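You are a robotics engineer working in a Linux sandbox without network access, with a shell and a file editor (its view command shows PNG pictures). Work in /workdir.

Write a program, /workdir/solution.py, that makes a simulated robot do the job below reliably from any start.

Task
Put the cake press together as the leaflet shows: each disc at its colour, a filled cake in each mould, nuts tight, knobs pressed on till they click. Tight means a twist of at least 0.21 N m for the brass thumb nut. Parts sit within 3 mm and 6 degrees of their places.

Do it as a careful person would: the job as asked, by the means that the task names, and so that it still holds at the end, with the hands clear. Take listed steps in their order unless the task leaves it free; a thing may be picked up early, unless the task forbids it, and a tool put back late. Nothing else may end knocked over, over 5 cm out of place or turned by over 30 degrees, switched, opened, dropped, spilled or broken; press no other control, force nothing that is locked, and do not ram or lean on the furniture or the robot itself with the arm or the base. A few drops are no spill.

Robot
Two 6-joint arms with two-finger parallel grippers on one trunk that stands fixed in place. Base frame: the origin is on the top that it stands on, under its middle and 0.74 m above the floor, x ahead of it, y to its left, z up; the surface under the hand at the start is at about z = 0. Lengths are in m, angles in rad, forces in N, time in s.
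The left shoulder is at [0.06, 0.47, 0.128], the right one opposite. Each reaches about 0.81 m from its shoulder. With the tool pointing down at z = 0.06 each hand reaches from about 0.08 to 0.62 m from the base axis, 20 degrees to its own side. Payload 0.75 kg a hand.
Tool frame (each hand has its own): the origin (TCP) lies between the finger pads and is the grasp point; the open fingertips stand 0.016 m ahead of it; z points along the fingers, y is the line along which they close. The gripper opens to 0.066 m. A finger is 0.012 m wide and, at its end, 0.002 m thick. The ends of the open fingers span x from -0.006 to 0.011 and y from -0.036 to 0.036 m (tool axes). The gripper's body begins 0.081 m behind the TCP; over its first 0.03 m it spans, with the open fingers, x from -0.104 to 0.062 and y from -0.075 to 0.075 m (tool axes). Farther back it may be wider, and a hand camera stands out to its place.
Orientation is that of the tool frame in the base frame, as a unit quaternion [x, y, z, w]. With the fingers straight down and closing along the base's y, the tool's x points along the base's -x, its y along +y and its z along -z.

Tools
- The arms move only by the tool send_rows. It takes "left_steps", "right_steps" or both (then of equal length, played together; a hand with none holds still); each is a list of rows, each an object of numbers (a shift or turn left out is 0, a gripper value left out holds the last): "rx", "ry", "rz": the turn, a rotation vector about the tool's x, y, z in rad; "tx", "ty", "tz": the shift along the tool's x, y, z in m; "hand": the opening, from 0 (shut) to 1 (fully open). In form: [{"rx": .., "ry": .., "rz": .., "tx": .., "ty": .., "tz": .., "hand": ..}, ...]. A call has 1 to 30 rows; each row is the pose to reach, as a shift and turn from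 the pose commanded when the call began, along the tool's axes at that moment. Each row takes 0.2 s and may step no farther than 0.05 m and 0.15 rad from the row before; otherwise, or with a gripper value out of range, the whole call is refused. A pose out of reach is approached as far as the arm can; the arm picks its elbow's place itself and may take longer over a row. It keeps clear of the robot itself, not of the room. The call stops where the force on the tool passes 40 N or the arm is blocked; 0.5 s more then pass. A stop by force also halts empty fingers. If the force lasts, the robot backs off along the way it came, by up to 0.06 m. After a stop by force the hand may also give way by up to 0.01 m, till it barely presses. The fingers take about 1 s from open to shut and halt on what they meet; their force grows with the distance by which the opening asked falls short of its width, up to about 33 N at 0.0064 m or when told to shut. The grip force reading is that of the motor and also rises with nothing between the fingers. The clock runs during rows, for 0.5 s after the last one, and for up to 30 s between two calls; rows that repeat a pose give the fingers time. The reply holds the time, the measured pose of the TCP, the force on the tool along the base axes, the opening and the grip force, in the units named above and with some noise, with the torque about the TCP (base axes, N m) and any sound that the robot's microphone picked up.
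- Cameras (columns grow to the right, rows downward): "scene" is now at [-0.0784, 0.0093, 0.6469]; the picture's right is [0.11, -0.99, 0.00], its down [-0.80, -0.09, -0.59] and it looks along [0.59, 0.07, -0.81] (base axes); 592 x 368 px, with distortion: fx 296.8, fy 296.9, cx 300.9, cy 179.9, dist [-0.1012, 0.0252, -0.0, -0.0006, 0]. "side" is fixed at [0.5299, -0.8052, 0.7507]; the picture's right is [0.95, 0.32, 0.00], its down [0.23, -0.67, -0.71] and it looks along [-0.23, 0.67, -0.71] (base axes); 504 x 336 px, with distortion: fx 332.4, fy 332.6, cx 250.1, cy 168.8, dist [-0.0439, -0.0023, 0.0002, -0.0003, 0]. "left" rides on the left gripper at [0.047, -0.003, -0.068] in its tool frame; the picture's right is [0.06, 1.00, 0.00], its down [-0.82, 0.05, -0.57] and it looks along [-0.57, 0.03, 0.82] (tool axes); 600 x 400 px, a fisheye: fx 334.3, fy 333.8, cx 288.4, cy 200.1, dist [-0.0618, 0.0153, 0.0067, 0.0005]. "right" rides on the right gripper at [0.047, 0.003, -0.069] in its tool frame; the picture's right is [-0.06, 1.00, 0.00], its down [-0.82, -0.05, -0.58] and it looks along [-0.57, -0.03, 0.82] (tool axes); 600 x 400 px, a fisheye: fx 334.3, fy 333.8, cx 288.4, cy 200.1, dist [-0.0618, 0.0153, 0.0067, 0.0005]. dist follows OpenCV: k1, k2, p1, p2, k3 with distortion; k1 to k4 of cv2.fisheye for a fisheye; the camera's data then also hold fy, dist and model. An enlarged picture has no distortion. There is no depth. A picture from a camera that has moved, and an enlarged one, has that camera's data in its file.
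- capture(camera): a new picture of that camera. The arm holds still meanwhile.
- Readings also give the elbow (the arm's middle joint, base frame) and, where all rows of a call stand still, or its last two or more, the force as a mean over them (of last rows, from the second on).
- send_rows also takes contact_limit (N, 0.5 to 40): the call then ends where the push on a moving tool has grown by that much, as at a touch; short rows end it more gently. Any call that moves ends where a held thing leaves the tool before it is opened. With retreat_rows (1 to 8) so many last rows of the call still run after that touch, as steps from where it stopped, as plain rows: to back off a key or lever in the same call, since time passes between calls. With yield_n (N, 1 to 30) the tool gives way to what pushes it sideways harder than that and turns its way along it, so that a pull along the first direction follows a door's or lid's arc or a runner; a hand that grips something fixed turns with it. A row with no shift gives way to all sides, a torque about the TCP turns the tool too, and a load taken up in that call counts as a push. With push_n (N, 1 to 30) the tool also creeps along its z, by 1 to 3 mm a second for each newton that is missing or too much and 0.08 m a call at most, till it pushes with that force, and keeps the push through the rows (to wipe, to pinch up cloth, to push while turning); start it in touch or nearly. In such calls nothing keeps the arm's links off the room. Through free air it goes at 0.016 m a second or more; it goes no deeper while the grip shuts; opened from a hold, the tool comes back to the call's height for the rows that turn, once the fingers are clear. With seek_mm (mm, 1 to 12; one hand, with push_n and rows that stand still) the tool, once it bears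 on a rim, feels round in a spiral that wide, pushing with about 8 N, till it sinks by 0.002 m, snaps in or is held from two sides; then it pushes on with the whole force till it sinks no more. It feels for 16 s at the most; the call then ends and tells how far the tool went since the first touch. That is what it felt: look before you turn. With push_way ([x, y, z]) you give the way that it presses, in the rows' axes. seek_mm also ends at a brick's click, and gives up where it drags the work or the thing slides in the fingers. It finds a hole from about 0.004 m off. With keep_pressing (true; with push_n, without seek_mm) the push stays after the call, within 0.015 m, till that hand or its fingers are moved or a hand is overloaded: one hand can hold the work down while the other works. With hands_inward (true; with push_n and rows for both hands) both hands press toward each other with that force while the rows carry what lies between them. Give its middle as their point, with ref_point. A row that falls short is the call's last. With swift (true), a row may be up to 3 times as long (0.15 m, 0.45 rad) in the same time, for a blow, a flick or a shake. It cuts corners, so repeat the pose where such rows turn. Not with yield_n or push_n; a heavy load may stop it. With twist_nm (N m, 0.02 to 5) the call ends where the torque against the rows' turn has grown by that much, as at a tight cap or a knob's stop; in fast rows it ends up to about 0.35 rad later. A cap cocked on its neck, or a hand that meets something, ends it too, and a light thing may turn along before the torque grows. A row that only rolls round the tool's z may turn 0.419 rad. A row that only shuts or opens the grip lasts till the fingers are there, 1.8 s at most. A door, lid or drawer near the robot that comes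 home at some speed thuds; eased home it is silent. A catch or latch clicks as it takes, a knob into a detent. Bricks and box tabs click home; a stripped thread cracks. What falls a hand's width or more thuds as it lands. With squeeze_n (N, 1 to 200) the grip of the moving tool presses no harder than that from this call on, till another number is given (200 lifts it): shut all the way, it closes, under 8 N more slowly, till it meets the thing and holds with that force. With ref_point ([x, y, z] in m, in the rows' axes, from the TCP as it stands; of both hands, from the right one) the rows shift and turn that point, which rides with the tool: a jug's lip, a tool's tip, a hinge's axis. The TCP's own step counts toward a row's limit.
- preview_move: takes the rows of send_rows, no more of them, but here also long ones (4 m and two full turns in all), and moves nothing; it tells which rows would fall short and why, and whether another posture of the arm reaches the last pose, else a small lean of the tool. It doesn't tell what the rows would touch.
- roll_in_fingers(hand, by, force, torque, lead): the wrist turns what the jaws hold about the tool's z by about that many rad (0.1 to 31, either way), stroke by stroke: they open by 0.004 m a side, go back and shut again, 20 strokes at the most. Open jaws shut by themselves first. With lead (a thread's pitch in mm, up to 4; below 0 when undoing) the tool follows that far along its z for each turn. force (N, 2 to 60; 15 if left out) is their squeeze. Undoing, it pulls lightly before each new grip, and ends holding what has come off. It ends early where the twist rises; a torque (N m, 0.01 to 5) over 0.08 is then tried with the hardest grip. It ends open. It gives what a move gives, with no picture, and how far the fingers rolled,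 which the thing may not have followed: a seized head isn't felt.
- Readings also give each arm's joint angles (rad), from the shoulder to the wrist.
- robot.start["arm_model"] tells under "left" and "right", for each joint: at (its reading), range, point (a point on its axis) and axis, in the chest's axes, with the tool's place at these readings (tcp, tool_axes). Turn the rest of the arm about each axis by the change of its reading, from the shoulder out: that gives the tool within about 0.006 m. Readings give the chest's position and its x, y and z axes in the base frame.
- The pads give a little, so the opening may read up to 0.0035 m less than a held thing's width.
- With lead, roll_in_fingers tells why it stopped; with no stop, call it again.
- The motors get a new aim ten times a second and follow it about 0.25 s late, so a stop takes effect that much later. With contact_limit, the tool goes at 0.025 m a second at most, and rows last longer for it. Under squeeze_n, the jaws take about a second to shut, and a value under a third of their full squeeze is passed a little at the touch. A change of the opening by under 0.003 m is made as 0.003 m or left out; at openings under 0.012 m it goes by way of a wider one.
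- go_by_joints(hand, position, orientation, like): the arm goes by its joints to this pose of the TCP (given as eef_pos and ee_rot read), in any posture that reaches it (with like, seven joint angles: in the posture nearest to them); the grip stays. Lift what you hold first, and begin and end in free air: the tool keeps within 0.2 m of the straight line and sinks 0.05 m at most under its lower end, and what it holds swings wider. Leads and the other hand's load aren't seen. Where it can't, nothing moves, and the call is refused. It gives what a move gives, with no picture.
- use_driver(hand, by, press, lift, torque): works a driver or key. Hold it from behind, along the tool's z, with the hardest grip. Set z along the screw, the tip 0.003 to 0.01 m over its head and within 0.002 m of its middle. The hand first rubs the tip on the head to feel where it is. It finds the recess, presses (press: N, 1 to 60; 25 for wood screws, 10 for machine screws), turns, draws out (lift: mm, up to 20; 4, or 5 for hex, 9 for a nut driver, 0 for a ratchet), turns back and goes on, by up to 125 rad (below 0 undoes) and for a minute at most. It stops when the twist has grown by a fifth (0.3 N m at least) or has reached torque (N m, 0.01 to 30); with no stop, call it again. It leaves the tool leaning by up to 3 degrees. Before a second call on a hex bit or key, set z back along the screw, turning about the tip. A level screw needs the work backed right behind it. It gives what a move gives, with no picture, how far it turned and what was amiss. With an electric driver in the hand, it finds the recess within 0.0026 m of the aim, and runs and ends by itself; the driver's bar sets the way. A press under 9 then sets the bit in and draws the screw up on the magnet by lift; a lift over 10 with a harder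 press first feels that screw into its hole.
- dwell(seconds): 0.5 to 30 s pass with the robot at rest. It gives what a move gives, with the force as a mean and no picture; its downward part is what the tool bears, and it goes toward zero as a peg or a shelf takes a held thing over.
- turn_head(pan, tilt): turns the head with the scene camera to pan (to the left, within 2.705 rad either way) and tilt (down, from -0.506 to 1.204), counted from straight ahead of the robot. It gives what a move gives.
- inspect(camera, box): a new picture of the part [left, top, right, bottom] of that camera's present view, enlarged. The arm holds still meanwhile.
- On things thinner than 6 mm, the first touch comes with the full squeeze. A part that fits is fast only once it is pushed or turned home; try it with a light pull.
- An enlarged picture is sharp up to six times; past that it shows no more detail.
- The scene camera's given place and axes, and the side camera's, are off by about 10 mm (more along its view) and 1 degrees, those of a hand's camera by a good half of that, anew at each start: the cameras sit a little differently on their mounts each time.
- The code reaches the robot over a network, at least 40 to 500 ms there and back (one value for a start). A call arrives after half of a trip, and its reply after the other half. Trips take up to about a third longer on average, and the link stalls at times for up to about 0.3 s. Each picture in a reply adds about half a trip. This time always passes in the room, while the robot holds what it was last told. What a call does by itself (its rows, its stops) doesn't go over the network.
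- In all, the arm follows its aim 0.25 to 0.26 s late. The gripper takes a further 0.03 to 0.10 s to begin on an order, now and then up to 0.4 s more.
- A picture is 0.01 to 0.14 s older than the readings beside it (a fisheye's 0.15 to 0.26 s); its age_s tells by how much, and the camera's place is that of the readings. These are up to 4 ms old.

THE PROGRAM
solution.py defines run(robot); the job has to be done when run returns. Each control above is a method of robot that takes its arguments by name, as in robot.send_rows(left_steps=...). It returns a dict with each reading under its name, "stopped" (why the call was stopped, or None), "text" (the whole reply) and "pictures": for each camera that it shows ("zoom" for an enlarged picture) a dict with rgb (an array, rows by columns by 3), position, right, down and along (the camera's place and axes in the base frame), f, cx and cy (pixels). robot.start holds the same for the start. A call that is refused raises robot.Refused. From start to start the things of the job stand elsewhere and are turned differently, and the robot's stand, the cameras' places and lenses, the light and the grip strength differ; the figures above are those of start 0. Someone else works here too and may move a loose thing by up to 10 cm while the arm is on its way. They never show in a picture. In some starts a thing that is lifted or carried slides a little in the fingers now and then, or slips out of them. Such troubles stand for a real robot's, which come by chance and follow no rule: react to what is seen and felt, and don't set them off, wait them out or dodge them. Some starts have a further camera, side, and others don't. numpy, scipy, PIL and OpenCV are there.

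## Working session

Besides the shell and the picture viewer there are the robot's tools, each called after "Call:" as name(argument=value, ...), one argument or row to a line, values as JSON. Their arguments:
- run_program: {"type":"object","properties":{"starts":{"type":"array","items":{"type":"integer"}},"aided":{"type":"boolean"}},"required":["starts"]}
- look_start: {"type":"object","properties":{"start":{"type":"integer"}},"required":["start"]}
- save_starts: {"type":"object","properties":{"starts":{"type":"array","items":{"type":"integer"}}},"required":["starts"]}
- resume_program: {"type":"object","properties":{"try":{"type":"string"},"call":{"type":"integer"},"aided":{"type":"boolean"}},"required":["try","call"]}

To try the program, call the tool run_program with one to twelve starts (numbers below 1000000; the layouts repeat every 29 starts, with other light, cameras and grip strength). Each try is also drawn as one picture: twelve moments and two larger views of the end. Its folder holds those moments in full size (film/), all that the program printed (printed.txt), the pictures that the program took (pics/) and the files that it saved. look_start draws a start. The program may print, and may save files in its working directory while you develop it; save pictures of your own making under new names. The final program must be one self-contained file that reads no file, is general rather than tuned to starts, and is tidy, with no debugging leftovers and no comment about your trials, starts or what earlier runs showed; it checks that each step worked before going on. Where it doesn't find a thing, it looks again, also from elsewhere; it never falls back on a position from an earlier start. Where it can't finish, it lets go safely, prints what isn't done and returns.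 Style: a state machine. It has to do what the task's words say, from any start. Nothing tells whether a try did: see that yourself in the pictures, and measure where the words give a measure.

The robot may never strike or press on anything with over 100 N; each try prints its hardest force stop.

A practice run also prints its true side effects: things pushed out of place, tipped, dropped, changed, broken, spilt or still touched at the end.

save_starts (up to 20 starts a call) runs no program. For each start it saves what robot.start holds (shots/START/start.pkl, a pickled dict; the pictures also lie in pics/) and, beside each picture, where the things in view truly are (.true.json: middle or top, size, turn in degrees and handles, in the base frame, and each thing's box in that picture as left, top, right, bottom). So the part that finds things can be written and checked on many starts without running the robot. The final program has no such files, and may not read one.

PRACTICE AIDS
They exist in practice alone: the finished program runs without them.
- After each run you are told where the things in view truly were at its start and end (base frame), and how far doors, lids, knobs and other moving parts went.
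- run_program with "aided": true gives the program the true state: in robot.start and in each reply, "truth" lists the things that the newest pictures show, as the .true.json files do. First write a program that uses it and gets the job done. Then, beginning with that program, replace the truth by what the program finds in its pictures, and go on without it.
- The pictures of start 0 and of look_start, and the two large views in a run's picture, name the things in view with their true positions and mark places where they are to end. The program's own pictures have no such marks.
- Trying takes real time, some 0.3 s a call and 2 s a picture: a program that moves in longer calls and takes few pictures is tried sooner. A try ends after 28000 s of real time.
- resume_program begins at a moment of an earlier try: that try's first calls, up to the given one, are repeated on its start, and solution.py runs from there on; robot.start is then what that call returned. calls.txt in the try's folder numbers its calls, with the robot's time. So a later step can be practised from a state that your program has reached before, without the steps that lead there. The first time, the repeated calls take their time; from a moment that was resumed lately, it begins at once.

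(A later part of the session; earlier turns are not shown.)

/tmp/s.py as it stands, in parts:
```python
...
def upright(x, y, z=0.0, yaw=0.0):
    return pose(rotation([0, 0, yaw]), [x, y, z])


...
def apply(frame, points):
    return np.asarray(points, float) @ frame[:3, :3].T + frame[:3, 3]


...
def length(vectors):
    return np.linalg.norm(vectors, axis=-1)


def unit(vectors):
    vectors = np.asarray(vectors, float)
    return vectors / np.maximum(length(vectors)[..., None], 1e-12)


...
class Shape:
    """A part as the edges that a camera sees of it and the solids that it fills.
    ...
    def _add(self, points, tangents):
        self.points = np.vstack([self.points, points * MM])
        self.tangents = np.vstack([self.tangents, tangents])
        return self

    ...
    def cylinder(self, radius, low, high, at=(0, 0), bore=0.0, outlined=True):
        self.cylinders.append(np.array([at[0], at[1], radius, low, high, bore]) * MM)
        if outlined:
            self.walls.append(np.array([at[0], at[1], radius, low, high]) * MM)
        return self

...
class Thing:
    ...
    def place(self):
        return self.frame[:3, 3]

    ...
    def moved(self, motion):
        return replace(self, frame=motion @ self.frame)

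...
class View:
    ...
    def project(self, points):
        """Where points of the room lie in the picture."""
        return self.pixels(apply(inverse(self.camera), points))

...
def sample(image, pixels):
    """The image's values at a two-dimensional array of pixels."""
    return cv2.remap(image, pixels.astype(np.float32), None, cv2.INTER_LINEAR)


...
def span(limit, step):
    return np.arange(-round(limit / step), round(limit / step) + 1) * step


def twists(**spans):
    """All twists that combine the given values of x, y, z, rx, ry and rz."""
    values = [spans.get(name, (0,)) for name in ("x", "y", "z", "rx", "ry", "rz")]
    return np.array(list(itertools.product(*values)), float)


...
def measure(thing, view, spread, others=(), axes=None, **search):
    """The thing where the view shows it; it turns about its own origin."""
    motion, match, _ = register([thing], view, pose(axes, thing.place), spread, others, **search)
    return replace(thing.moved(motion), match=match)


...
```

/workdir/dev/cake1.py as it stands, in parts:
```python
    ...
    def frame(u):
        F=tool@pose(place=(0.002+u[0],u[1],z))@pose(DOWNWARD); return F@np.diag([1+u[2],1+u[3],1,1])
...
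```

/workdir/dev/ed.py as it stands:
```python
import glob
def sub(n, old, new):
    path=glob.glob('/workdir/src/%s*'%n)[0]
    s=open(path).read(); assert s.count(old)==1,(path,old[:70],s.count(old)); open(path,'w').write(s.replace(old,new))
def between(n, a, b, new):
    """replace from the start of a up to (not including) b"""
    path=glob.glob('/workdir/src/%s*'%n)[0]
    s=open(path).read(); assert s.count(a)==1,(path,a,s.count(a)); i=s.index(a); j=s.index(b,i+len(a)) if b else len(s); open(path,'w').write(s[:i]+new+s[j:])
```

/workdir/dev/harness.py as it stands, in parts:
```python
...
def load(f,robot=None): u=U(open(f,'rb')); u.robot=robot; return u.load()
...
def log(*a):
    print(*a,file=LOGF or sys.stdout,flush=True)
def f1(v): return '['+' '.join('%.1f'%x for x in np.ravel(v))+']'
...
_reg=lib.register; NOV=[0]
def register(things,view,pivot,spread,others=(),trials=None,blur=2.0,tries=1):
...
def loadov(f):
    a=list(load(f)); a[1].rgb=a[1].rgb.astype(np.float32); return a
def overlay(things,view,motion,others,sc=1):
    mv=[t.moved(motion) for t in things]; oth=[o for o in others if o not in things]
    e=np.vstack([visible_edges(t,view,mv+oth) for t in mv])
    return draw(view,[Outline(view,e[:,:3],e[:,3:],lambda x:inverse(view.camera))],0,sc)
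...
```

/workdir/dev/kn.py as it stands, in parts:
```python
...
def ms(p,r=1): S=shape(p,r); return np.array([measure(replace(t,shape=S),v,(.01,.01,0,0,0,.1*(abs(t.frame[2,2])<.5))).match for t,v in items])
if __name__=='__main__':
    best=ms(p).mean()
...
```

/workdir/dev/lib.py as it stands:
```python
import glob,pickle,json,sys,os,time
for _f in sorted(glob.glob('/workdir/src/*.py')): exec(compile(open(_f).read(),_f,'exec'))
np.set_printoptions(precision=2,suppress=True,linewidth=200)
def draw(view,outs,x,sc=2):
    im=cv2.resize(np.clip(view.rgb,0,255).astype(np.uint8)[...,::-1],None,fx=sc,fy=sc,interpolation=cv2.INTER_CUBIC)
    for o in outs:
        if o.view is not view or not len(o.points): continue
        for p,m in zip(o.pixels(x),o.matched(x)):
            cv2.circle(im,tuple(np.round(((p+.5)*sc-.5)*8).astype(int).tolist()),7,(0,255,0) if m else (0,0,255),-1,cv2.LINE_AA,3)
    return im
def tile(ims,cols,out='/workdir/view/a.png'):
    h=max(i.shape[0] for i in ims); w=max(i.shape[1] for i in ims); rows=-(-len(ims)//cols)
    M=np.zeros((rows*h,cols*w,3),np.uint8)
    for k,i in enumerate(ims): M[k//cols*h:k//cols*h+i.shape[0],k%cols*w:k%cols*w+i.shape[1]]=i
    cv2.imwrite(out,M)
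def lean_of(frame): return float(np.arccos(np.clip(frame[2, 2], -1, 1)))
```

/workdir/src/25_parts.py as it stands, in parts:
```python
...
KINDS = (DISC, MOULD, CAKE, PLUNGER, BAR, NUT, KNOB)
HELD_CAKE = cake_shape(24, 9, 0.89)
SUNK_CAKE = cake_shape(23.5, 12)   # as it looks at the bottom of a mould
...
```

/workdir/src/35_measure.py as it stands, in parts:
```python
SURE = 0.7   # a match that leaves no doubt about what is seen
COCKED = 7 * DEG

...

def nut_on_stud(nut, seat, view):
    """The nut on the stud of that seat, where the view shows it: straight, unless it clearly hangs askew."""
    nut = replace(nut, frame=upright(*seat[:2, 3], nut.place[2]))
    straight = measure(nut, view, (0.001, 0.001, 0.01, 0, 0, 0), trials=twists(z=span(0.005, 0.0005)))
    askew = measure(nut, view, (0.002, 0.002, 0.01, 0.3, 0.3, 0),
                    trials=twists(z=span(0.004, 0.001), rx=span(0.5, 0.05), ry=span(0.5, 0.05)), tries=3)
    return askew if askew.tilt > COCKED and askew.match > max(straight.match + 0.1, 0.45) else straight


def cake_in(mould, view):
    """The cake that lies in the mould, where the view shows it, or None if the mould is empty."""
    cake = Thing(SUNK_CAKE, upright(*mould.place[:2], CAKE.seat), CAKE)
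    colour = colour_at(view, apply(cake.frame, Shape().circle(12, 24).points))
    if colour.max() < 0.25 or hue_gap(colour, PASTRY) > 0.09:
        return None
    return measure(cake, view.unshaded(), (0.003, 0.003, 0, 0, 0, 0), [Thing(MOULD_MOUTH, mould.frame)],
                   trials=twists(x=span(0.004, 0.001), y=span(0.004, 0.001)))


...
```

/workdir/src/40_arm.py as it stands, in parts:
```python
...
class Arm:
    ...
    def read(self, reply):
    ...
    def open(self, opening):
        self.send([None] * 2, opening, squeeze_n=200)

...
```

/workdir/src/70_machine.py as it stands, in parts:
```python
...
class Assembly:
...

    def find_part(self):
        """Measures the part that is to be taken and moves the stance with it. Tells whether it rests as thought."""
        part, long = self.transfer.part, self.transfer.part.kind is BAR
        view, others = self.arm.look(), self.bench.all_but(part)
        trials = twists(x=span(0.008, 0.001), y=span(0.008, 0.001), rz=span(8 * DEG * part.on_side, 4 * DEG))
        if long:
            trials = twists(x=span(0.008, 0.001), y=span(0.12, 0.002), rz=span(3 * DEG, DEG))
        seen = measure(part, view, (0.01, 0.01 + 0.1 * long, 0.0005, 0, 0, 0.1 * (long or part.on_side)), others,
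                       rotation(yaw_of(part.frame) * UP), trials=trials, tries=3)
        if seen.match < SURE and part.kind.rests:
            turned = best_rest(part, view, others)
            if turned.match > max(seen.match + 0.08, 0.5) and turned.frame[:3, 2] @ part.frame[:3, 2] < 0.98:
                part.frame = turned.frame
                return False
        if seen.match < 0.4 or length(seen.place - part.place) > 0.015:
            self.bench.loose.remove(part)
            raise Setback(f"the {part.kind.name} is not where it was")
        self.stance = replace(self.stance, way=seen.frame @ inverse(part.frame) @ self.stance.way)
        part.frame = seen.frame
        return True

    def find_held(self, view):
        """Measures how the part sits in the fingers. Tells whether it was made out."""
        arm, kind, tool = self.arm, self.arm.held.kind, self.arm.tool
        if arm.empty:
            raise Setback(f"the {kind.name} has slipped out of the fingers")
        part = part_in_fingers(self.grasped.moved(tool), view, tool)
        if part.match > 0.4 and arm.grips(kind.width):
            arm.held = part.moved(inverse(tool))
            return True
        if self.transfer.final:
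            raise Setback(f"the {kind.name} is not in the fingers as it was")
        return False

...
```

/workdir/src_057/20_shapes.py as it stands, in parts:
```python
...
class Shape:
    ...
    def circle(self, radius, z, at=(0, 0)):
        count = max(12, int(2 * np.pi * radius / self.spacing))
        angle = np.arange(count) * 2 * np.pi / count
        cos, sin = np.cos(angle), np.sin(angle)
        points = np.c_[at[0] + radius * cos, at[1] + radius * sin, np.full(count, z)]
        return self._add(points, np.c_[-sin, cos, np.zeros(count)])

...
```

View /workdir/view/a.png

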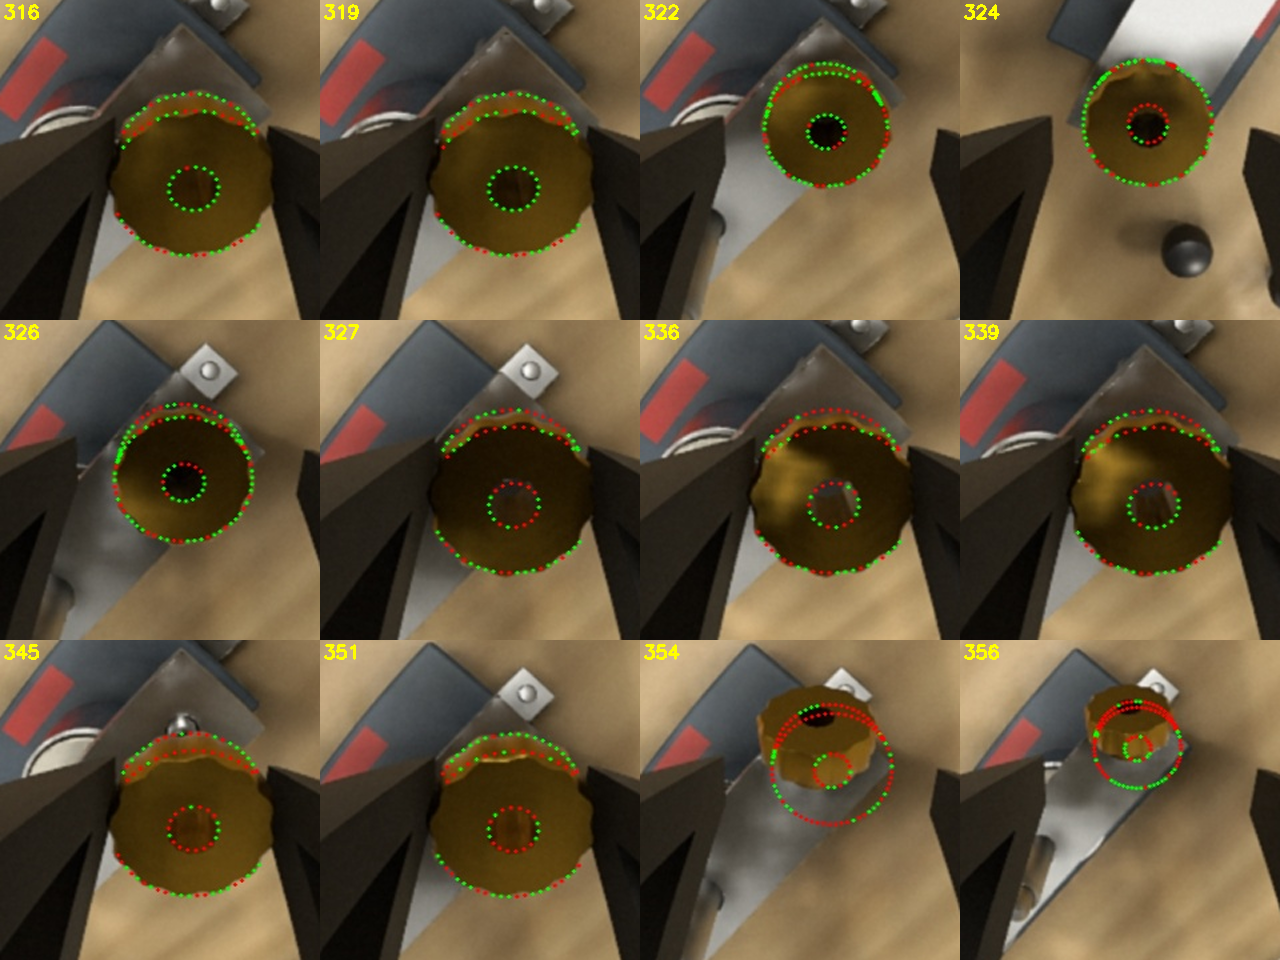

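```bash
cd /workdir/dev
sed -n 1,147p ../src/20_shapes.py; cat > t3.py <<'E'
from harness import *
ims=[]
for run,n in (('058_start20',319),('058_start20',322),('058_start23',295),('058_start23',291)):
    a=loadov('/workdir/runs/%s/ov/%d.pkl'%(run,n)); m=lib._reg(*a) if hasattr(lib,'_reg') else register(*a); nut=a[0][0].moved(m[0]); v=a[1]
    g=span(.018,.0001); pts=np.dstack([*np.meshgrid(g,g),np.full((len(g),len(g)),.0181)])
    im=sample(v.rgb,v.project(apply(nut.frame,pts))); im=np.clip((im/255)**.6*255,0,255).astype(np.uint8)[...,::-1].copy()
    for r in (43,150): cv2.circle(im,(180,180),r,(0,255,0),1)
    ims.append(im)
cv2.imwrite('/workdir/view/a.png',np.hstack(ims))
E
python t3.py
```

```text
# ---------------------------------------------------------------------------
# Shapes of the parts
# ---------------------------------------------------------------------------

class Shape:
    """A part as the edges that a camera sees of it and the solids that it fills.

    Sizes are given in millimetres, in a frame whose origin is the middle of the underside.
    """

    def __init__(self, spacing=2.0, roughness=1.0):
        self.spacing = spacing
        self.roughness = roughness   # how many times farther its edges stray than those of a machined part
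        self.points = np.zeros((0, 3))
        self.tangents = np.zeros((0, 3))
        self.walls = []
        self.skin = None
        self.cylinders = []
        self.boxes = []

    def _add(self, points, tangents):
        self.points = np.vstack([self.points, points * MM])
        self.tangents = np.vstack([self.tangents, tangents])
        return self

    def circle(self, radius, z, at=(0, 0)):
        count = max(12, int(2 * np.pi * radius / self.spacing))
        angle = np.arange(count) * 2 * np.pi / count
        cos, sin = np.cos(angle), np.sin(angle)
        points = np.c_[at[0] + radius * cos, at[1] + radius * sin, np.full(count, z)]
        return self._add(points, np.c_[-sin, cos, np.zeros(count)])

    def line(self, start, end, spacing=None):
        start, end = np.array(start, float), np.array(end, float)
        count = max(2, int(length(end - start) / (spacing or self.spacing)) - 1)
        share = (np.arange(count)[:, None] + 1) / (count + 1)
        return self._add(start + share * (end - start), np.tile(unit(end - start), (count, 1)))

    def rectangle(self, xs, ys, z, spacing=None):
        corners = [(xs[0], ys[0], z), (xs[1], ys[0], z), (xs[1], ys[1], z), (xs[0], ys[1], z)]
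        for index in range(4):
            self.line(corners[index - 1], corners[index], spacing)
        return self

    def cylinder(self, radius, low, high, at=(0, 0), bore=0.0, outlined=True):
        self.cylinders.append(np.array([at[0], at[1], radius, low, high, bore]) * MM)
        if outlined:
            self.walls.append(np.array([at[0], at[1], radius, low, high]) * MM)
        return self

    def turned(self, radii, heights, squash=1.0):
        """A smooth, rounded body of this profile, which shows no edge but its silhouette."""
        angle = np.arange(0, 360, 3)[:, None] * DEG
        rings = np.broadcast_arrays(radii * np.cos(angle), radii * np.sin(angle) * squash, heights)
        self.skin = np.stack(rings, -1).reshape(-1, 3) * MM
        return self

    def box(self, xs, ys, zs):
        self.boxes.append(np.array([xs, ys, zs], float).T * MM)
        return self

    def outline(self, eye):
        """Points on the edges and silhouettes seen from the eye, and the tangents there."""
        points, tangents = [self.points], [self.tangents]
        for x, y, radius, low, high in self.walls:
            distance = np.hypot(eye[0] - x, eye[1] - y)
            if distance < 1.2 * radius:
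                continue
            count = max(1, int((high - low) / (self.spacing * MM)) - 1)
            heights = low + (np.arange(count) + 1) / (count + 1) * (high - low)
            for side in (-1, 1):
                angle = np.arctan2(eye[1] - y, eye[0] - x) + side * np.arccos(radius / distance)
                foot = [x + radius * np.cos(angle), y + radius * np.sin(angle), 0]
                points.append(foot + heights[:, None] * UP)
                tangents.append(np.tile(side * UP, (count, 1)))
        points, tangents = np.vstack(points), np.vstack(tangents)
        seen = ~self.hides(eye, points, -0.15 * MM)
        points, tangents = points[seen], tangents[seen]
        if self.skin is not None:
            points, tangents = map(np.vstack, zip((points, tangents), self.silhouette(eye)))
        return points, tangents

    def silhouette(self, eye):
        """Evenly spaced points round the smooth body as seen from the eye, and the tangents there."""
        sight = self.skin.mean(0) - eye
        across = np.linalg.svd(sight[None])[2][1:]
        flat = (self.skin - eye) @ across.T * (sight @ sight / ((self.skin - eye) @ sight))[:, None] / MM
        rim = cv2.convexHull(np.float32(flat), returnPoints=False)[:, 0]
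        rim = np.r_[rim, rim[0]]
        way = np.r_[0, np.cumsum(length(np.diff(flat[rim], axis=0)))]
        steps = np.linspace(0, way[-1], int(way[-1] / self.spacing), endpoint=False)
        points = np.array([np.interp(steps, way, values) for values in self.skin[rim].T]).T
        rays = unit(points - eye)
        return points, unit(np.roll(rays, -1, 0) - np.roll(rays, 1, 0))

    def hides(self, eye, points, margin):
        """Which points the solids, grown by the margin, hide from the eye."""
        way = points - eye
        way[np.abs(way) < 1e-9] = 1e-9
        hidden = np.zeros(len(points), bool)
        skin = 0.15 * MM
        for x, y, radius, low, high, bore in self.cylinders:
            ends = (np.array([[low + skin], [high - skin]]) - eye[2]) / way[:, 2]
            enter, leave = circle_crossings(eye[:2] - (x, y), way[:, :2], radius + margin)
            enter = np.maximum(np.maximum(enter, ends.min(0)), 0)
            leave = np.minimum(np.minimum(leave, ends.max(0)), 1)
            inside = enter < leave
            if bore:
                first, last = circle_crossings(eye[:2] - (x, y), way[:, :2], bore - margin)
                inside &= (enter < first) | (leave > last)
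            hidden |= inside
        for box in self.boxes:
            grown = box + np.array([[-1], [1]]) * [margin, margin, -skin]
            ends = (grown[:, None] - eye) / way
            hidden |= np.maximum(ends.min(0).max(1), 0) < np.minimum(ends.max(0).min(1), 1)
        return hidden

    def bounds(self):
        """The lowest and the highest corner of a box round the solids."""
        corners = [corner for box in self.boxes for corner in box]
        for x, y, radius, low, high, _ in self.cylinders:
            corners += [(x - radius, y - radius, low), (x + radius, y + radius, high)]
        return np.min(corners, 0), np.max(corners, 0)

    def distance(self, points):
        """How far each point is from the solids, counting bores as filled."""
        nearest = np.full(points.shape[:-1], np.inf)
        for x, y, radius, low, high, _ in self.cylinders:
            across = np.hypot(points[..., 0] - x, points[..., 1] - y) - radius
            along = np.maximum(low - points[..., 2], points[..., 2] - high)
            outside = np.hypot(np.maximum(across, 0), np.maximum(along, 0))
            nearest = np.minimum(nearest, outside + np.minimum(np.maximum(across, along), 0))
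        for box in self.boxes:
            excess = np.maximum(box[0] - points, points - box[1])
            outside = length(np.maximum(excess, 0))
            nearest = np.minimum(nearest, outside + np.minimum(excess.max(-1), 0))
        return nearest


def circle_crossings(start, ways, radius):
    """Where lines from one start enter and leave a circle about the origin."""
    square = (ways ** 2).sum(1)
    middle = -(ways @ start) / square
    half = np.sqrt(np.maximum(middle ** 2 - (start @ start - radius ** 2) / square, 0))
    return middle - half, middle + half
```

View /workdir/view/a.png

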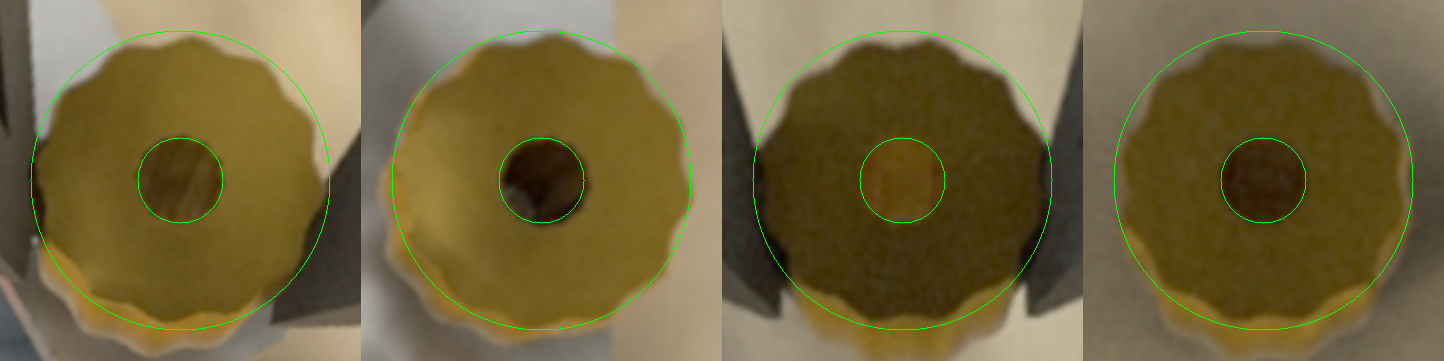

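```bash
cd /workdir/dev; cat > nds.py <<'E'
"""nut data set"""
from harness import *
out=[]
for d in sorted(glob.glob('/workdir/runs/05[78]*')):
    last=None; k=Counter()
    for l in open(d+'/log.txt'):
        w=l.split()
        if len(w)>3 and w[0].startswith('ov') and w[2]=='nut':
            a=load(d+'/ov/%s.pkl'%w[0][2:])
            key=tuple(a[1].camera.ravel())+(float(a[1].rgb[50,50,0]),)
            if key==last: continue
            last=key; out.append((os.path.basename(d),int(w[0][2:]),w[1],float(w[3][2:])))
pickle.dump(out,open('/workdir/view/nuts.pkl','wb')); print(Counter((o[0][:3]+o[0][9:],o[2][:7]) for o in out))
E
python nds.py; cat > t4.py <<'E'
from harness import *
D=pickle.load(open('/workdir/view/nuts.pkl','rb'))
def lobed(s,r,amp,z,n=72):
    a=np.arange(n)*2*np.pi/n+np.pi/n
    def ring(a): return np.c_[(r+amp*np.cos(12*a))*np.cos(a),(r+amp*np.cos(12*a))*np.sin(a),np.full(n,z)]
    return s._add(ring(a),unit(ring(a+1e-4)-ring(a)))
def shape(r=14.2,amp=.45,hole=4.4,low=7.8,top=18.1,rl=None):
    s=Shape(1.2).cylinder(r-amp,low,top,outlined=False).cylinder(9,0,low).circle(hole,0).circle(9,0).circle(hole,top)
    return lobed(lobed(s,rl or r,amp,low),r,amp,top)
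if __name__=='__main__':
    S=[o for o in D if o[3]>.55 and o[2] in('find_part','part_in_fingers')][::3]
    P=[]
    for run,n,f,m in S:
        a=loadov('/workdir/runs/%s/ov/%d.pkl'%(run,n)); nut=a[0][0].moved(register(*a)[0])
        s=measure(replace(nut,shape=shape()),a[1],(.002,.002,0.0005,0,0,.3),axes=nut.frame[:3,:3],trials=twists(rz=np.arange(0,30,3)*DEG),blur=1.2,tries=2)
        P.append((s,a[1]))
    print(len(P),np.round(sorted(p[0].match for p in P),2))
    base=dict(r=14.2,amp=.45,hole=4.4,low=7.8,rl=14.2)
    def score(**k):
        sh=shape(**k); return np.mean([measure(replace(s,shape=sh),v,(.002,.002,0.0005,0,0,.3),axes=s.frame[:3,:3],blur=1.2).match for s,v in P])
    for name,vals in dict(r=(14,14.1,14.2,14.3,14.4),amp=(.3,.4,.5,.6),hole=(4.2,4.3,4.4,4.5),low=(6.5,7,7.5,8,8.5),rl=(14,14.2,14.4,14.6)).items():
        sc=[score(**{**base,name:v}) for v in vals]; base[name]=vals[int(np.argmax(sc))]; print(name,vals,np.round(sc,3))
E
python t4.py
```

```text
Counter({('05823', 'part_in'): 38, ('05820', 'part_in'): 33, ('057101', 'nut_on_'): 17, ('05825', 'nut_on_'): 17, ('05715', 'nut_on_'): 16, ('05722', 'nut_on_'): 16, ('05817', 'nut_on_'): 16, ('0582', 'nut_on_'): 16, ('0582', 'part_in'): 15, ('05823', 'find_pa'): 14, ('05823', 'find_pl'): 12, ('05820', 'find_pa'): 11, ('057101', 'part_in'): 10, ('05817', 'part_in'): 10, ('05825', 'part_in'): 10, ('057101', 'find_pa'): 9, ('05820', 'find_pl'): 9, ('057101', 'find_pl'): 8, ('05715', 'part_in'): 8, ('0582', 'find_pa'): 8, ('05715', 'find_pa'): 6, ('05722', 'part_in'): 6, ('05715', 'find_pl'): 5, ('0582', 'find_pl'): 5, ('05722', 'find_pa'): 4, ('05722', 'find_pl'): 4, ('05817', 'find_pa'): 4, ('05817', 'find_pl'): 4, ('05825', 'find_pa'): 4, ('05825', 'find_pl'): 4, ('05820', 'nut_on_'): 1})
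40 [0.57 0.65 0.68 0.7  0.71 0.72 0.73 0.73 0.75 0.8  0.81 0.81 0.82 0.82 0.83 0.83 0.83 0.83 0.83 0.83 0.85 0.86 0.86 0.86 0.86 0.87 0.87 0.88 0.88 0.88 0.88 0.89 0.89 0.9  0.9  0.91 0.91 0.91 0.91
 0.92]
r (14, 14.1, 14.2, 14.3, 14.4) [0.82 0.82 0.82 0.82 0.81]
amp (0.3, 0.4, 0.5, 0.6) [0.81 0.82 0.82 0.82]
hole (4.2, 4.3, 4.4, 4.5) [0.81 0.82 0.82 0.82]
low (6.5, 7, 7.5, 8, 8.5) [0.81 0.81 0.82 0.82 0.82]
rl (14, 14.2, 14.4, 14.6) [0.81 0.82 0.82 0.8 ]
```

```bash
cd /workdir/dev; cat > e4.py <<'E'
from ed import *
sub('20','''    def line(self, start''','''    def lobes(self, radius, depth, count, z):
        """A circle that waves in and out by the depth, so many times."""
        angle = (np.arange(6 * count) + 0.5) * np.pi / (3 * count)
        here, ahead = ((radius + depth * np.cos(count * turn))[:, None] * np.c_[np.cos(turn), np.sin(turn), 0 * turn]
                       for turn in (angle, angle + 1e-4))
        return self._add(here + z * UP, unit(ahead - here))

    def line(self, start''')
sub('25','''HELD_CAKE =''','''LOBED_NUT = (Shape(1.2).cylinder(13.7, 8, 18.1, outlined=False).cylinder(9, 0, 8)
             .circle(9, 0).lobes(14.2, 0.5, 12, 8).lobes(14.2, 0.5, 12, 18.1).circle(4.4, 18.1))
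HELD_CAKE =''')
between('35','def nut_on_stud','def cake_in','''def nut_by_lobes(nut, view, spread, axes=None, **spans):
    """The nut where a view from close by shows its lobes. It is sought over the spans, at any turn."""
    seen = measure(replace(nut, shape=LOBED_NUT), view, (*spread, 0.5), axes=axes,
                   trials=twists(rz=span(12 * DEG, 6 * DEG), **spans), tries=4)
    return replace(seen, shape=nut.shape)


def nut_on_stud(nut, seat, view):
    """The nut on the stud of that seat, where the view shows it: straight, unless it clearly hangs askew."""
    nut = replace(nut, frame=upright(*seat[:2, 3], nut.place[2]))
    shifts, tilts = span(0.001, 0.001), span(0.56, 0.07)
    straight = nut_by_lobes(nut, view, (0.001, 0.001, 0.01, 0, 0), x=shifts, y=shifts, z=span(0.005, 0.001))
    if straight.match > SURE:
        return straight
    askew = nut_by_lobes(nut, view, (0.003, 0.003, 0.01, 0.3, 0.3), x=2 * shifts, y=2 * shifts, z=3 * shifts,
                         rx=tilts, ry=tilts)
    return askew if askew.match > straight.match + 0.08 else straight


''')
E
python e4.py; cat > t5.py <<'E'
from harness import *
D=pickle.load(open('/workdir/view/nuts.pkl','rb')); cur=None
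for run,n,f,m in D:
    if f not in('nut_on_stud','find_placed'): continue
    a=loadov('/workdir/runs/%s/ov/%d.pkl'%(run,n)); nut,v=a[0][0],a[1]
    if nut.place[2]<.1: continue
    if f=='find_placed': nut.frame=upright(*nut.place[:2],.1215)
    t=time.process_time(); s=nut_on_stud(nut,nut.frame,v); t=time.process_time()-t
    fr=nut_by_lobes(s,v,(.003,.003,.01,.3,.3))
    if run!=cur: print('\n'+run,end=': '); cur=run
    print('%s%d %.2f z%.1f t%.0f/%.0f'%('\n  P' if f[0]=='f' else '',n,s.match,s.place[2]*1e3-114,s.tilt/DEG,fr.tilt/DEG),f1((s.place-nut.place)[:2]*1e3) if f[0]=='f' else '','%.0fs'%t if t>.5 else '',end='|')
E
python t5.py
```

```text
057_start101: 
  P220 0.83 z5.4 t0/4 [0.3 -0.5] |221 0.76 z6.1 t0/4  |223 0.78 z7.4 t3/3  1s|225 0.83 z6.3 t3/3  1s|227 0.80 z5.4 t3/4  1s|229 0.82 z4.3 t4/4  1s|231 0.79 z3.0 t4/4  1s|233 0.78 z2.3 t4/4  1s|235 0.83 z1.2 t4/4  1s|
  P237 0.72 z0.4 t0/3 [0.2 -0.8] |
  P238 0.75 z-1.2 t0/3 [0.1 -0.1] |
  P260 0.84 z5.8 t0/2 [0.1 0.4] |261 0.70 z6.2 t0/4  |263 0.75 z4.9 t0/4  |265 0.75 z3.6 t0/4  |267 0.81 z2.7 t0/0  |269 0.73 z1.5 t0/4  |271 0.74 z2.8 t4/4  1s|273 0.78 z-0.5 t0/4  |275 0.72 z-1.4 t0/1  |277 0.79 z-1.7 t0/4  |
  P279 0.77 z0.9 t5/5 [1.0 1.1] 1s|
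057_start15: 
  P211 0.87 z6.5 t0/3 [0.5 -0.4] |212 0.75 z6.6 t0/3  |214 0.78 z5.6 t0/3  |216 0.77 z4.6 t0/3  |218 0.83 z3.3 t0/3  |220 0.79 z2.1 t0/4  |222 0.78 z1.1 t0/4  |224 0.79 z-0.2 t0/3  |226 0.81 z-0.7 t0/3  |
  P228 0.87 z1.0 t4/4 [0.3 -1.5] 1s|
  P249 0.76 z5.6 t0/5 [0.5 0.3] |250 0.84 z9.0 t4/4  1s|252 0.78 z7.8 t4/4  1s|254 0.76 z7.2 t4/4  1s|256 0.76 z6.3 t4/4  1s|258 0.80 z4.6 t4/4  1s|260 0.76 z3.3 t4/4  1s|262 0.80 z2.8 t4/4  1s|264 0.76 z1.8 t4/4  1s|
  P266 0.74 z-1.3 t0/5 [-0.7 -0.1] |
057_start22: 
  P207 0.84 z6.3 t0/1 [-0.0 -0.8] |208 0.80 z7.1 t0/4  |210 0.77 z5.5 t0/4  |212 0.78 z4.2 t0/4  |214 0.76 z3.1 t0/4  |216 0.77 z1.8 t0/4  |218 0.72 z0.7 t0/4  |220 0.83 z2.4 t4/4  1s|222 0.76 z-0.9 t0/4  |
  P224 0.75 z-0.8 t0/3 [0.0 0.6] |
  P236 0.80 z5.6 t0/4 [0.8 0.5] |237 0.77 z5.9 t0/4  |239 0.80 z5.1 t0/4  |241 0.83 z6.2 t4/4  1s|243 0.80 z2.7 t0/4  |245 0.84 z3.9 t4/4  1s|247 0.83 z2.9 t4/4  1s|249 0.81 z-0.6 t0/4  |251 0.77 z-1.2 t0/4  |
  P253 0.80 z-1.6 t0/5 [-0.3 -0.1] |
058_start17: 
  P293 0.86 z5.7 t0/1 [-0.1 -0.3] |294 0.73 z5.8 t0/4  |296 0.73 z4.6 t0/4  |298 0.73 z3.3 t0/4  |300 0.75 z2.1 t0/4  |302 0.75 z1.0 t0/4  |304 0.76 z0.1 t0/4  |306 0.74 z-0.7 t0/3  |308 0.75 z-1.6 t0/4  |
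  P310 0.84 z0.0 t4/4 [-0.1 -1.6] 1s|
  P328 0.79 z5.8 t0/4 [0.1 0.1] |329 0.72 z6.4 t0/4  |331 0.82 z5.8 t0/4  |333 0.75 z4.5 t0/4  |335 0.76 z2.9 t0/4  |337 0.76 z1.9 t0/4  |339 0.76 z0.9 t0/4  |341 0.82 z-0.3 t0/4  |343 0.80 z-1.0 t0/4  |
  P345 0.80 z-1.5 t0/5 [-0.7 0.3] |
058_start2: 
  P297 0.86 z5.7 t0/4 [0.6 -0.3] |298 0.72 z8.5 t0/3  |300 0.75 z5.0 t0/3  |302 0.74 z3.9 t0/3  |304 0.71 z2.7 t0/4  |306 0.80 z4.2 t3/4  1s|308 0.76 z0.6 t0/4  |310 0.79 z-0.4 t0/4  |312 0.78 z-1.4 t0/4  |
  P314 0.71 z-1.8 t0/3 [-0.3 0.6] |
  P332 0.81 z6.3 t0/4 [0.2 0.2] |333 0.81 z9.6 t4/4  1s|335 0.76 z5.5 t0/3  |337 0.76 z4.5 t0/3  |339 0.78 z3.1 t0/3  |341 0.78 z2.1 t0/3  |343 0.76 z1.1 t0/3  |345 0.78 z-0.3 t0/3  |347 0.78 z1.8 t3/3  1s|
  P349 0.77 z-1.2 t0/4 [-0.3 -0.2] |
058_start20: 
  P322 0.80 z6.3 t0/4 [0.4 -0.6] |323 0.80 z8.4 t4/4  1s|
  P354 0.71 z6.7 t55/55 [-0.6 -0.4] 1s|
  P355 0.75 z6.4 t55/55 [-0.9 -0.1] 1s|
  P356 0.77 z5.9 t55/55 [-0.8 -0.2] 1s|
058_start23: 
  P307 0.76 z10.6 t58/59 [-1.7 1.9] 1s|
  P308 0.83 z10.6 t57/57 [-1.6 2.1] 1s|
  P309 0.81 z10.2 t57/57 [-1.4 2.0] 1s|
058_start25: 
  P288 0.82 z5.9 t0/4 [0.3 -0.4] |289 0.74 z6.5 t0/4  |291 0.71 z5.0 t0/4  |293 0.77 z4.0 t0/4  |295 0.75 z2.7 t0/4  |297 0.77 z1.5 t0/4  |299 0.78 z0.3 t0/4  1s|301 0.77 z1.9 t4/4  1s|303 0.73 z-1.5 t0/4  |305 0.75 z-1.3 t0/4  |
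  P307 0.85 z0.6 t3/3 [0.2 -1.0] 1s|
  P325 0.85 z6.0 t0/4 [0.8 0.6] |326 0.81 z8.8 t4/4  1s|328 0.78 z5.0 t0/3  |330 0.73 z3.7 t0/4  |332 0.73 z2.5 t0/4  |334 0.74 z1.4 t0/4  |336 0.77 z0.4 t0/4  |338 0.80 z-0.8 t0/4  |340 0.78 z-1.3 t0/4  |
  P342 0.77 z-1.3 t0/4 [-0.6 -0.4] |
```

```bash
cd /workdir/dev; cat > t6.py <<'E'
from harness import *
D=pickle.load(open('/workdir/view/nuts.pkl','rb'))
def shape(r,amp,hole,hz,low,rl,top):
    return Shape(1.2).cylinder(r-amp,low,top,outlined=False).lobes(rl,amp,12,low).lobes(r,amp,12,top).circle(hole,max(hz,top))
P=[]
tight={('057_start101',238),('057_start15',266),('057_start22',224),('057_start22',253),('058_start17',310),('058_start17',345),('058_start2',314),('058_start2',349),('058_start25',307),('058_start25',342),('057_start22',222),('057_start22',251),('058_start17',308),('058_start17',343),('058_start2',312),('058_start2',347),('058_start25',305),('058_start25',340)}
for run,n,f,m in D:
    if not((f=='find_part' and m>.6) or (run,n) in tight): continue
    a=loadov('/workdir/runs/%s/ov/%d.pkl'%(run,n)); nut=a[0][0].moved(register(*a)[0]); v=a[1]
    if nut.tilt>.01 or .002<nut.place[2]<.1: continue
    nut.frame=upright(*nut.place[:2],.114*(nut.place[2]>.1))
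    s=nut_by_lobes(nut,v,(.003,.003,0,0,0),x=span(.001,.0005),y=span(.001,.0005))
    if s.match>.65: P.append((s,v))
print(len(P))
def ev(*p):
    sh=shape(*p); o=[]
    for s,v in P:
        d=unit((s.place-v.camera[:3,3])*(1,1,0)); ax=np.array([d,np.cross(UP,d),UP]).T
        f=measure(replace(s,shape=sh),v,(.003,.003,.01,.3,.3,.3),axes=ax)
        t=ax.T@f.frame[:3,2]/DEG; o.append((f.match,(apply(f.frame,.018*UP)-apply(s.frame,.018*UP))[2]*1e3,t[0],t[1]))
    o=np.array(o); print(p,'m %.3f dz %.2f±%.2f tilt away %.1f±%.1f side %.1f±%.1f'%(o[:,0].mean(),np.median(o[:,1]),o[:,1].std(),np.median(o[:,2]),o[:,2].std(),np.median(o[:,3]),o[:,3].std()))
ev(14.2,.5,4.4,18.1,8,14.2,18.1)
ev(14.2,.5,4.4,18.1,8,14.2,17.5)
ev(14.2,.5,4.4,18.1,7,14.2,18.1)
ev(14.2,.5,4.4,18.1,9,14.2,18.1)
ev(14.2,.5,4.4,18.1,8,14.6,18.1)
ev(14.2,.5,4.4,18.1,8,13.8,18.1)
E
python t6.py
```

```text
57
(14.2, 0.5, 4.4, 18.1, 8, 14.2, 18.1) m 0.847 dz -1.33±1.23 tilt away 0.4±1.6 side 0.1±0.7
(14.2, 0.5, 4.4, 18.1, 8, 14.2, 17.5) m 0.830 dz -0.39±1.21 tilt away 0.7±1.4 side 0.3±0.8
(14.2, 0.5, 4.4, 18.1, 7, 14.2, 18.1) m 0.840 dz -1.33±1.17 tilt away -0.2±1.7 side 0.1±0.7
(14.2, 0.5, 4.4, 18.1, 9, 14.2, 18.1) m 0.842 dz -0.67±1.29 tilt away 1.4±1.5 side 0.3±0.8
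(14.2, 0.5, 4.4, 18.1, 8, 14.6, 18.1) m 0.840 dz -1.57±1.21 tilt away -0.6±1.9 side 0.1±0.6
(14.2, 0.5, 4.4, 18.1, 8, 13.8, 18.1) m 0.844 dz -0.56±1.01 tilt away 1.6±1.2 side 0.3±0.8
```

```bash
cd /workdir/dev; python - <<'E'
import re
s=open('t6.py').read(); s=s[:s.index('def ev')]
exec(s)
rows=[]
for s,v in P:
    d=unit((s.place-v.camera[:3,3])*(1,1,0)); ax=np.array([d,np.cross(UP,d),UP]).T; w=apply(s.frame,.018*UP)-v.camera[:3,3]
    f=measure(replace(s,shape=LOBED_NUT),v,(.003,.003,.01,.3,.3,.3),axes=ax); t=ax.T@f.frame[:3,2]/DEG
    rows.append((s.place[2]>.1,round(length(w)*50)*20,np.arccos(-unit(w)[2])/DEG,s.match,f.match,(apply(f.frame,.018*UP)-apply(s.frame,.018*UP))[2]*1e3,t[0],t[1]))
R=np.array(rows)
for k in sorted({r[:2] for r in rows}):
    r=R[(R[:,0]==k[0])&(R[:,1]==k[1])]; print(k,len(r),np.round(np.median(r[:,2:],0),2))
a=loadov('/workdir/runs/058_start17/ov/294.pkl'); nut=nut_on_stud(a[0][0],a[0][0].frame,a[1]); fr=nut_by_lobes(nut,a[1],(.003,.003,.01,.3,.3))
ims=[overlay([replace(x,shape=LOBED_NUT)],a[1],np.eye(4),[],4)[160:760,820:1420] for x in (nut,fr)]
cv2.imwrite('/workdir/view/a.png',np.hstack(ims))
E
```

```text
57
(np.False_, 80) 1 [28.41  0.82  0.8  -0.76  0.26  0.24]
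(np.False_, 100) 20 [26.76  0.78  0.87 -1.34  0.43  0.12]
(np.False_, 120) 22 [23.86  0.84  0.86 -1.53  0.14  0.51]
(np.False_, 140) 2 [13.93  0.81  0.83 -0.76  1.84 -0.24]
(np.True_, 80) 1 [29.7   0.8   0.78  1.56  4.16 -0.3 ]
(np.True_, 100) 6 [21.55  0.72  0.8   1.27  3.67 -0.23]
(np.True_, 120) 5 [23.21  0.74  0.84  0.47  3.43 -0.07]
```

View /workdir/view/a.png

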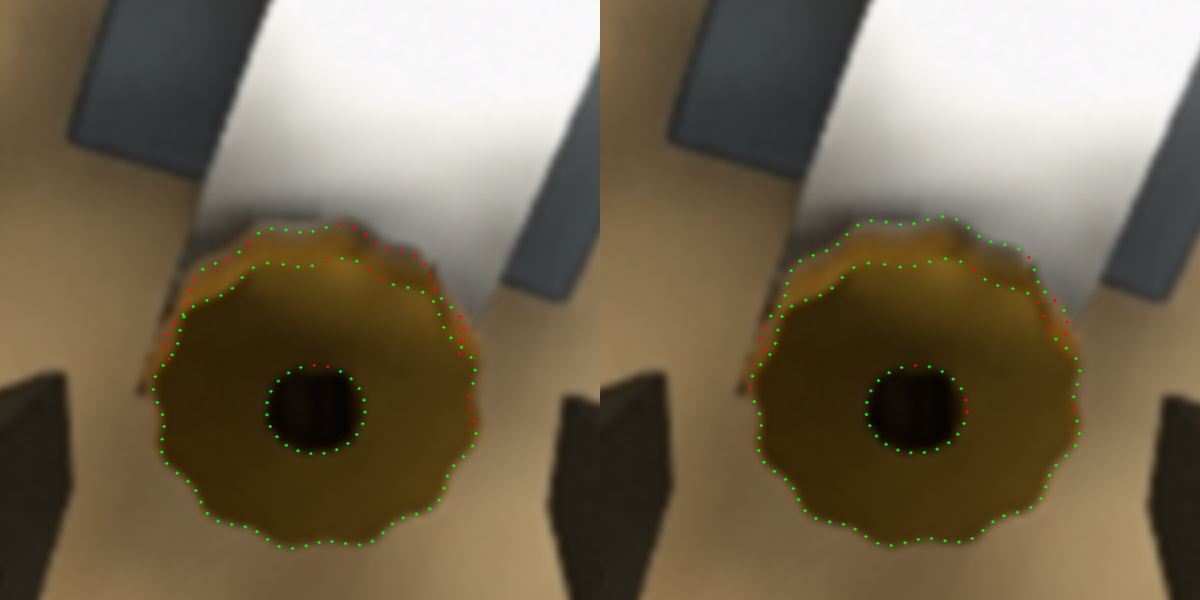

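```bash
cd /workdir/dev; cat > e5.py <<'E'
from ed import *
sub('25','cylinder(13.7, 8,','cylinder(13.5, 8,')
sub('25','lobes(14.2, 0.5, 12, 8).lobes(14.2, 0.5, 12, 18.1).circle(4.4, 18.1)','lobes(14, 0.5, 12, 8).lobes(14, 0.5, 12, 18.1).circle(4.3, 18.1)')
sub('35','return askew if askew.match > straight.match + 0.08 else straight','return askew if askew.tilt > COCKED and askew.match > straight.match + 0.08 else straight')
sub('35','COCKED = 7 * DEG','COCKED = 9 * DEG')
E
python e5.py; cat > t7.py <<'E'
from harness import *
D=pickle.load(open('/workdir/view/nuts.pkl','rb')); cur=None; ln=0
for run,n,f,m in D:
    if f!='part_in_fingers' or run[-3:] not in('t20','t23','rt2','101'): continue
    a=loadov('/workdir/runs/%s/ov/%d.pkl'%(run,n)); nut,v,ax=a[0][0],a[1],a[2][:3,:3]
    t=time.process_time()
    s=nut_by_lobes(nut,v,(.003,.0005,0,0,0),ax,x=span(.002,.0005))
    g=nut_by_lobes(nut,v,(.005,.0005,.02,.01,.3),ax,x=span(.006,.001),z=span(.006,.002)+.005,ry=span(.42,.07))
    t=time.process_time()-t
    if run!=cur: print('\n'+run,end=': '); cur=run
    elif n>ln+3: print('\n   ',end='')
    ln=n
    def d(x): return (ax.T@(apply(x.frame,.018*UP)-apply(nut.frame,.018*UP))*1e3)
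    print('%d %.2f x%.1f'%(n,s.match,d(s)[0]),'>%.2f x%.1f z%.1f t%.0f'%(g.match,*d(g)[::2],np.arcsin(ax[:,0]@g.frame[:3,2])/DEG) if g.match>s.match+.05 else '',end='|')
print(t)
E
python t7.py
```

```text
057_start101: 201 0.75 x0.2 |204 0.69 x0.2 >0.77 x0.5 z-0.9 t-2|
   211 0.70 x-0.6 |214 0.82 x-0.6 >0.90 x1.6 z-3.2 t-4|217 0.86 x-0.6 >0.94 x1.6 z-3.3 t-4|
   242 0.71 x0.2 >0.79 x1.5 z-1.9 t-2|245 0.62 x0.2 >0.80 x2.0 z-2.7 t-3|
   251 0.73 x0.7 |254 0.75 x0.7 |257 0.85 x0.7 |
058_start2: 262 0.76 x-0.1 >0.87 x0.7 z-1.2 t-1|265 0.73 x-0.1 >0.91 x1.2 z-1.9 t-2|268 0.72 x-0.1 >0.91 x1.5 z-2.4 t-2|271 0.72 x-0.1 >0.91 x1.5 z-2.4 t-2|
   277 0.84 x-0.8 |
   282 0.77 x-0.6 |285 0.64 x-0.6 >0.84 x1.3 z-2.8 t-3|288 0.71 x-0.6 >0.88 x1.3 z-2.8 t-3|291 0.78 x-0.6 >0.88 x1.5 z-3.0 t-3|294 0.85 x-0.6 |
   317 0.84 x-0.5 |320 0.68 x-0.5 >0.88 x1.3 z-2.5 t-3|323 0.76 x-0.5 >0.89 x1.4 z-2.7 t-3|326 0.77 x-0.5 >0.88 x1.2 z-2.4 t-2|329 0.84 x-0.5 >0.91 x1.7 z-3.1 t-3|
058_start20: 307 0.83 x-0.1 |310 0.78 x-0.1 >0.86 x0.8 z-1.8 t-3|313 0.81 x-0.1 |316 0.82 x-0.1 |319 0.88 x-0.1 |
   327 0.48 x-0.3 >0.76 x-0.1 z1.2 t9|330 0.47 x-0.2 >0.81 x0.4 z-0.1 t6|333 0.51 x-0.6 >0.81 x-0.0 z0.9 t9|336 0.43 x-0.6 >0.73 x0.0 z0.8 t9|339 0.47 x-0.2 >0.76 x-0.2 z1.2 t9|342 0.61 x-1.1 >0.92 x-0.4 z-2.1 t-7|345 0.54 x-1.0 >0.89 x-0.4 z-2.1 t-7|348 0.62 x-1.0 >0.88 x-1.5 z-0.1 t-4|351 0.60 x-1.0 >0.86 x-1.4 z-0.1 t-4|
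   359 0.79 x0.2 |362 0.71 x0.2 >0.87 x1.0 z-1.3 t-2|365 0.82 x0.3 >0.88 x0.6 z-0.7 t-2|368 0.83 x0.3 |
   374 0.83 x-0.2 |377 0.70 x-0.2 >0.82 x0.9 z-2.2 t-3|380 0.71 x-0.2 >0.81 x0.9 z-2.2 t-3|383 0.20 x-1.0 >0.70 x-1.6 z-2.0 t-24|386 0.23 x2.0 >0.68 x-1.4 z-2.3 t-24|389 0.27 x2.1 >0.73 x-1.5 z-2.1 t-24|392 0.29 x2.2 >0.77 x-2.6 z-0.3 t-23|
   401 0.83 x-0.5 |404 0.80 x-0.5 |407 0.77 x-0.5 >0.83 x0.6 z-2.2 t-3|410 0.33 x-0.3 >0.79 x-0.7 z-3.0 t-14|413 0.34 x-0.3 >0.77 x-0.7 z-3.1 t-15|416 0.31 x-0.3 >0.78 x-0.7 z-3.1 t-15|419 0.33 x-0.4 >0.77 x-0.9 z-2.7 t-14|422 0.43 x-0.4 >0.83 x-0.8 z-2.9 t-15|
058_start23: 277 0.80 x-0.2 |280 0.72 x-0.2 |283 0.77 x-0.2 |286 0.78 x-0.2 |
   292 0.80 x-0.1 |295 0.78 x-0.2 >0.86 x1.1 z-1.9 t-3|298 0.49 x2.9 >0.86 x1.1 z0.4 t-8|301 0.45 x1.8 >0.89 x1.1 z0.3 t-8|304 0.45 x1.8 >0.90 x1.2 z0.3 t-8|
   312 0.70 x-0.3 >0.78 x0.2 z-1.1 t-1|315 0.70 x-0.3 >0.81 x1.1 z-2.8 t-3|318 0.67 x-0.3 >0.80 x1.1 z-2.8 t-3|321 0.75 x-0.3 |
   329 0.90 x0.3 |332 0.65 x0.3 >0.85 x1.5 z-2.0 t-3|335 0.83 x0.3 |338 0.31 x-0.8 >0.73 x-1.7 z-0.3 t-18|341 0.36 x-0.9 >0.75 x-1.8 z-0.2 t-18|344 0.33 x-0.4 >0.70 x-2.0 z0.1 t-18|347 0.29 x0.5 >0.72 x-1.8 z-0.2 t-18|350 0.30 x-0.5 >0.71 x-1.7 z-0.3 t-18|
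   358 0.75 x-0.3 |361 0.73 x-0.2 >0.85 x0.9 z-2.0 t-3|364 0.80 x-0.3 |367 0.55 x-0.1 >0.86 x0.6 z-3.2 t-10|370 0.51 x-0.0 >0.83 x0.6 z-3.0 t-10|373 0.51 x-0.0 >0.84 x0.6 z-3.1 t-10|376 0.53 x-0.1 >0.85 x0.5 z-2.9 t-10|379 0.50 x-0.1 >0.82 x0.3 z-2.7 t-10|
   385 0.65 x-0.7 |388 0.69 x-0.7 >0.83 x0.3 z-1.6 t-2|391 0.81 x-0.7 |394 0.43 x-0.5 >0.80 x0.2 z-3.5 t-12|397 0.45 x-0.5 >0.81 x0.0 z-3.3 t-12|400 0.45 x-0.4 >0.82 x0.1 z-3.4 t-12|403 0.48 x-0.6 >0.85 x-0.1 z-3.1 t-12|406 0.45 x-0.5 >0.83 x-0.1 z-3.1 t-12|409 0.46 x-0.5 >0.80 x-0.2 z-2.9 t-12|0.2788040500000015
```

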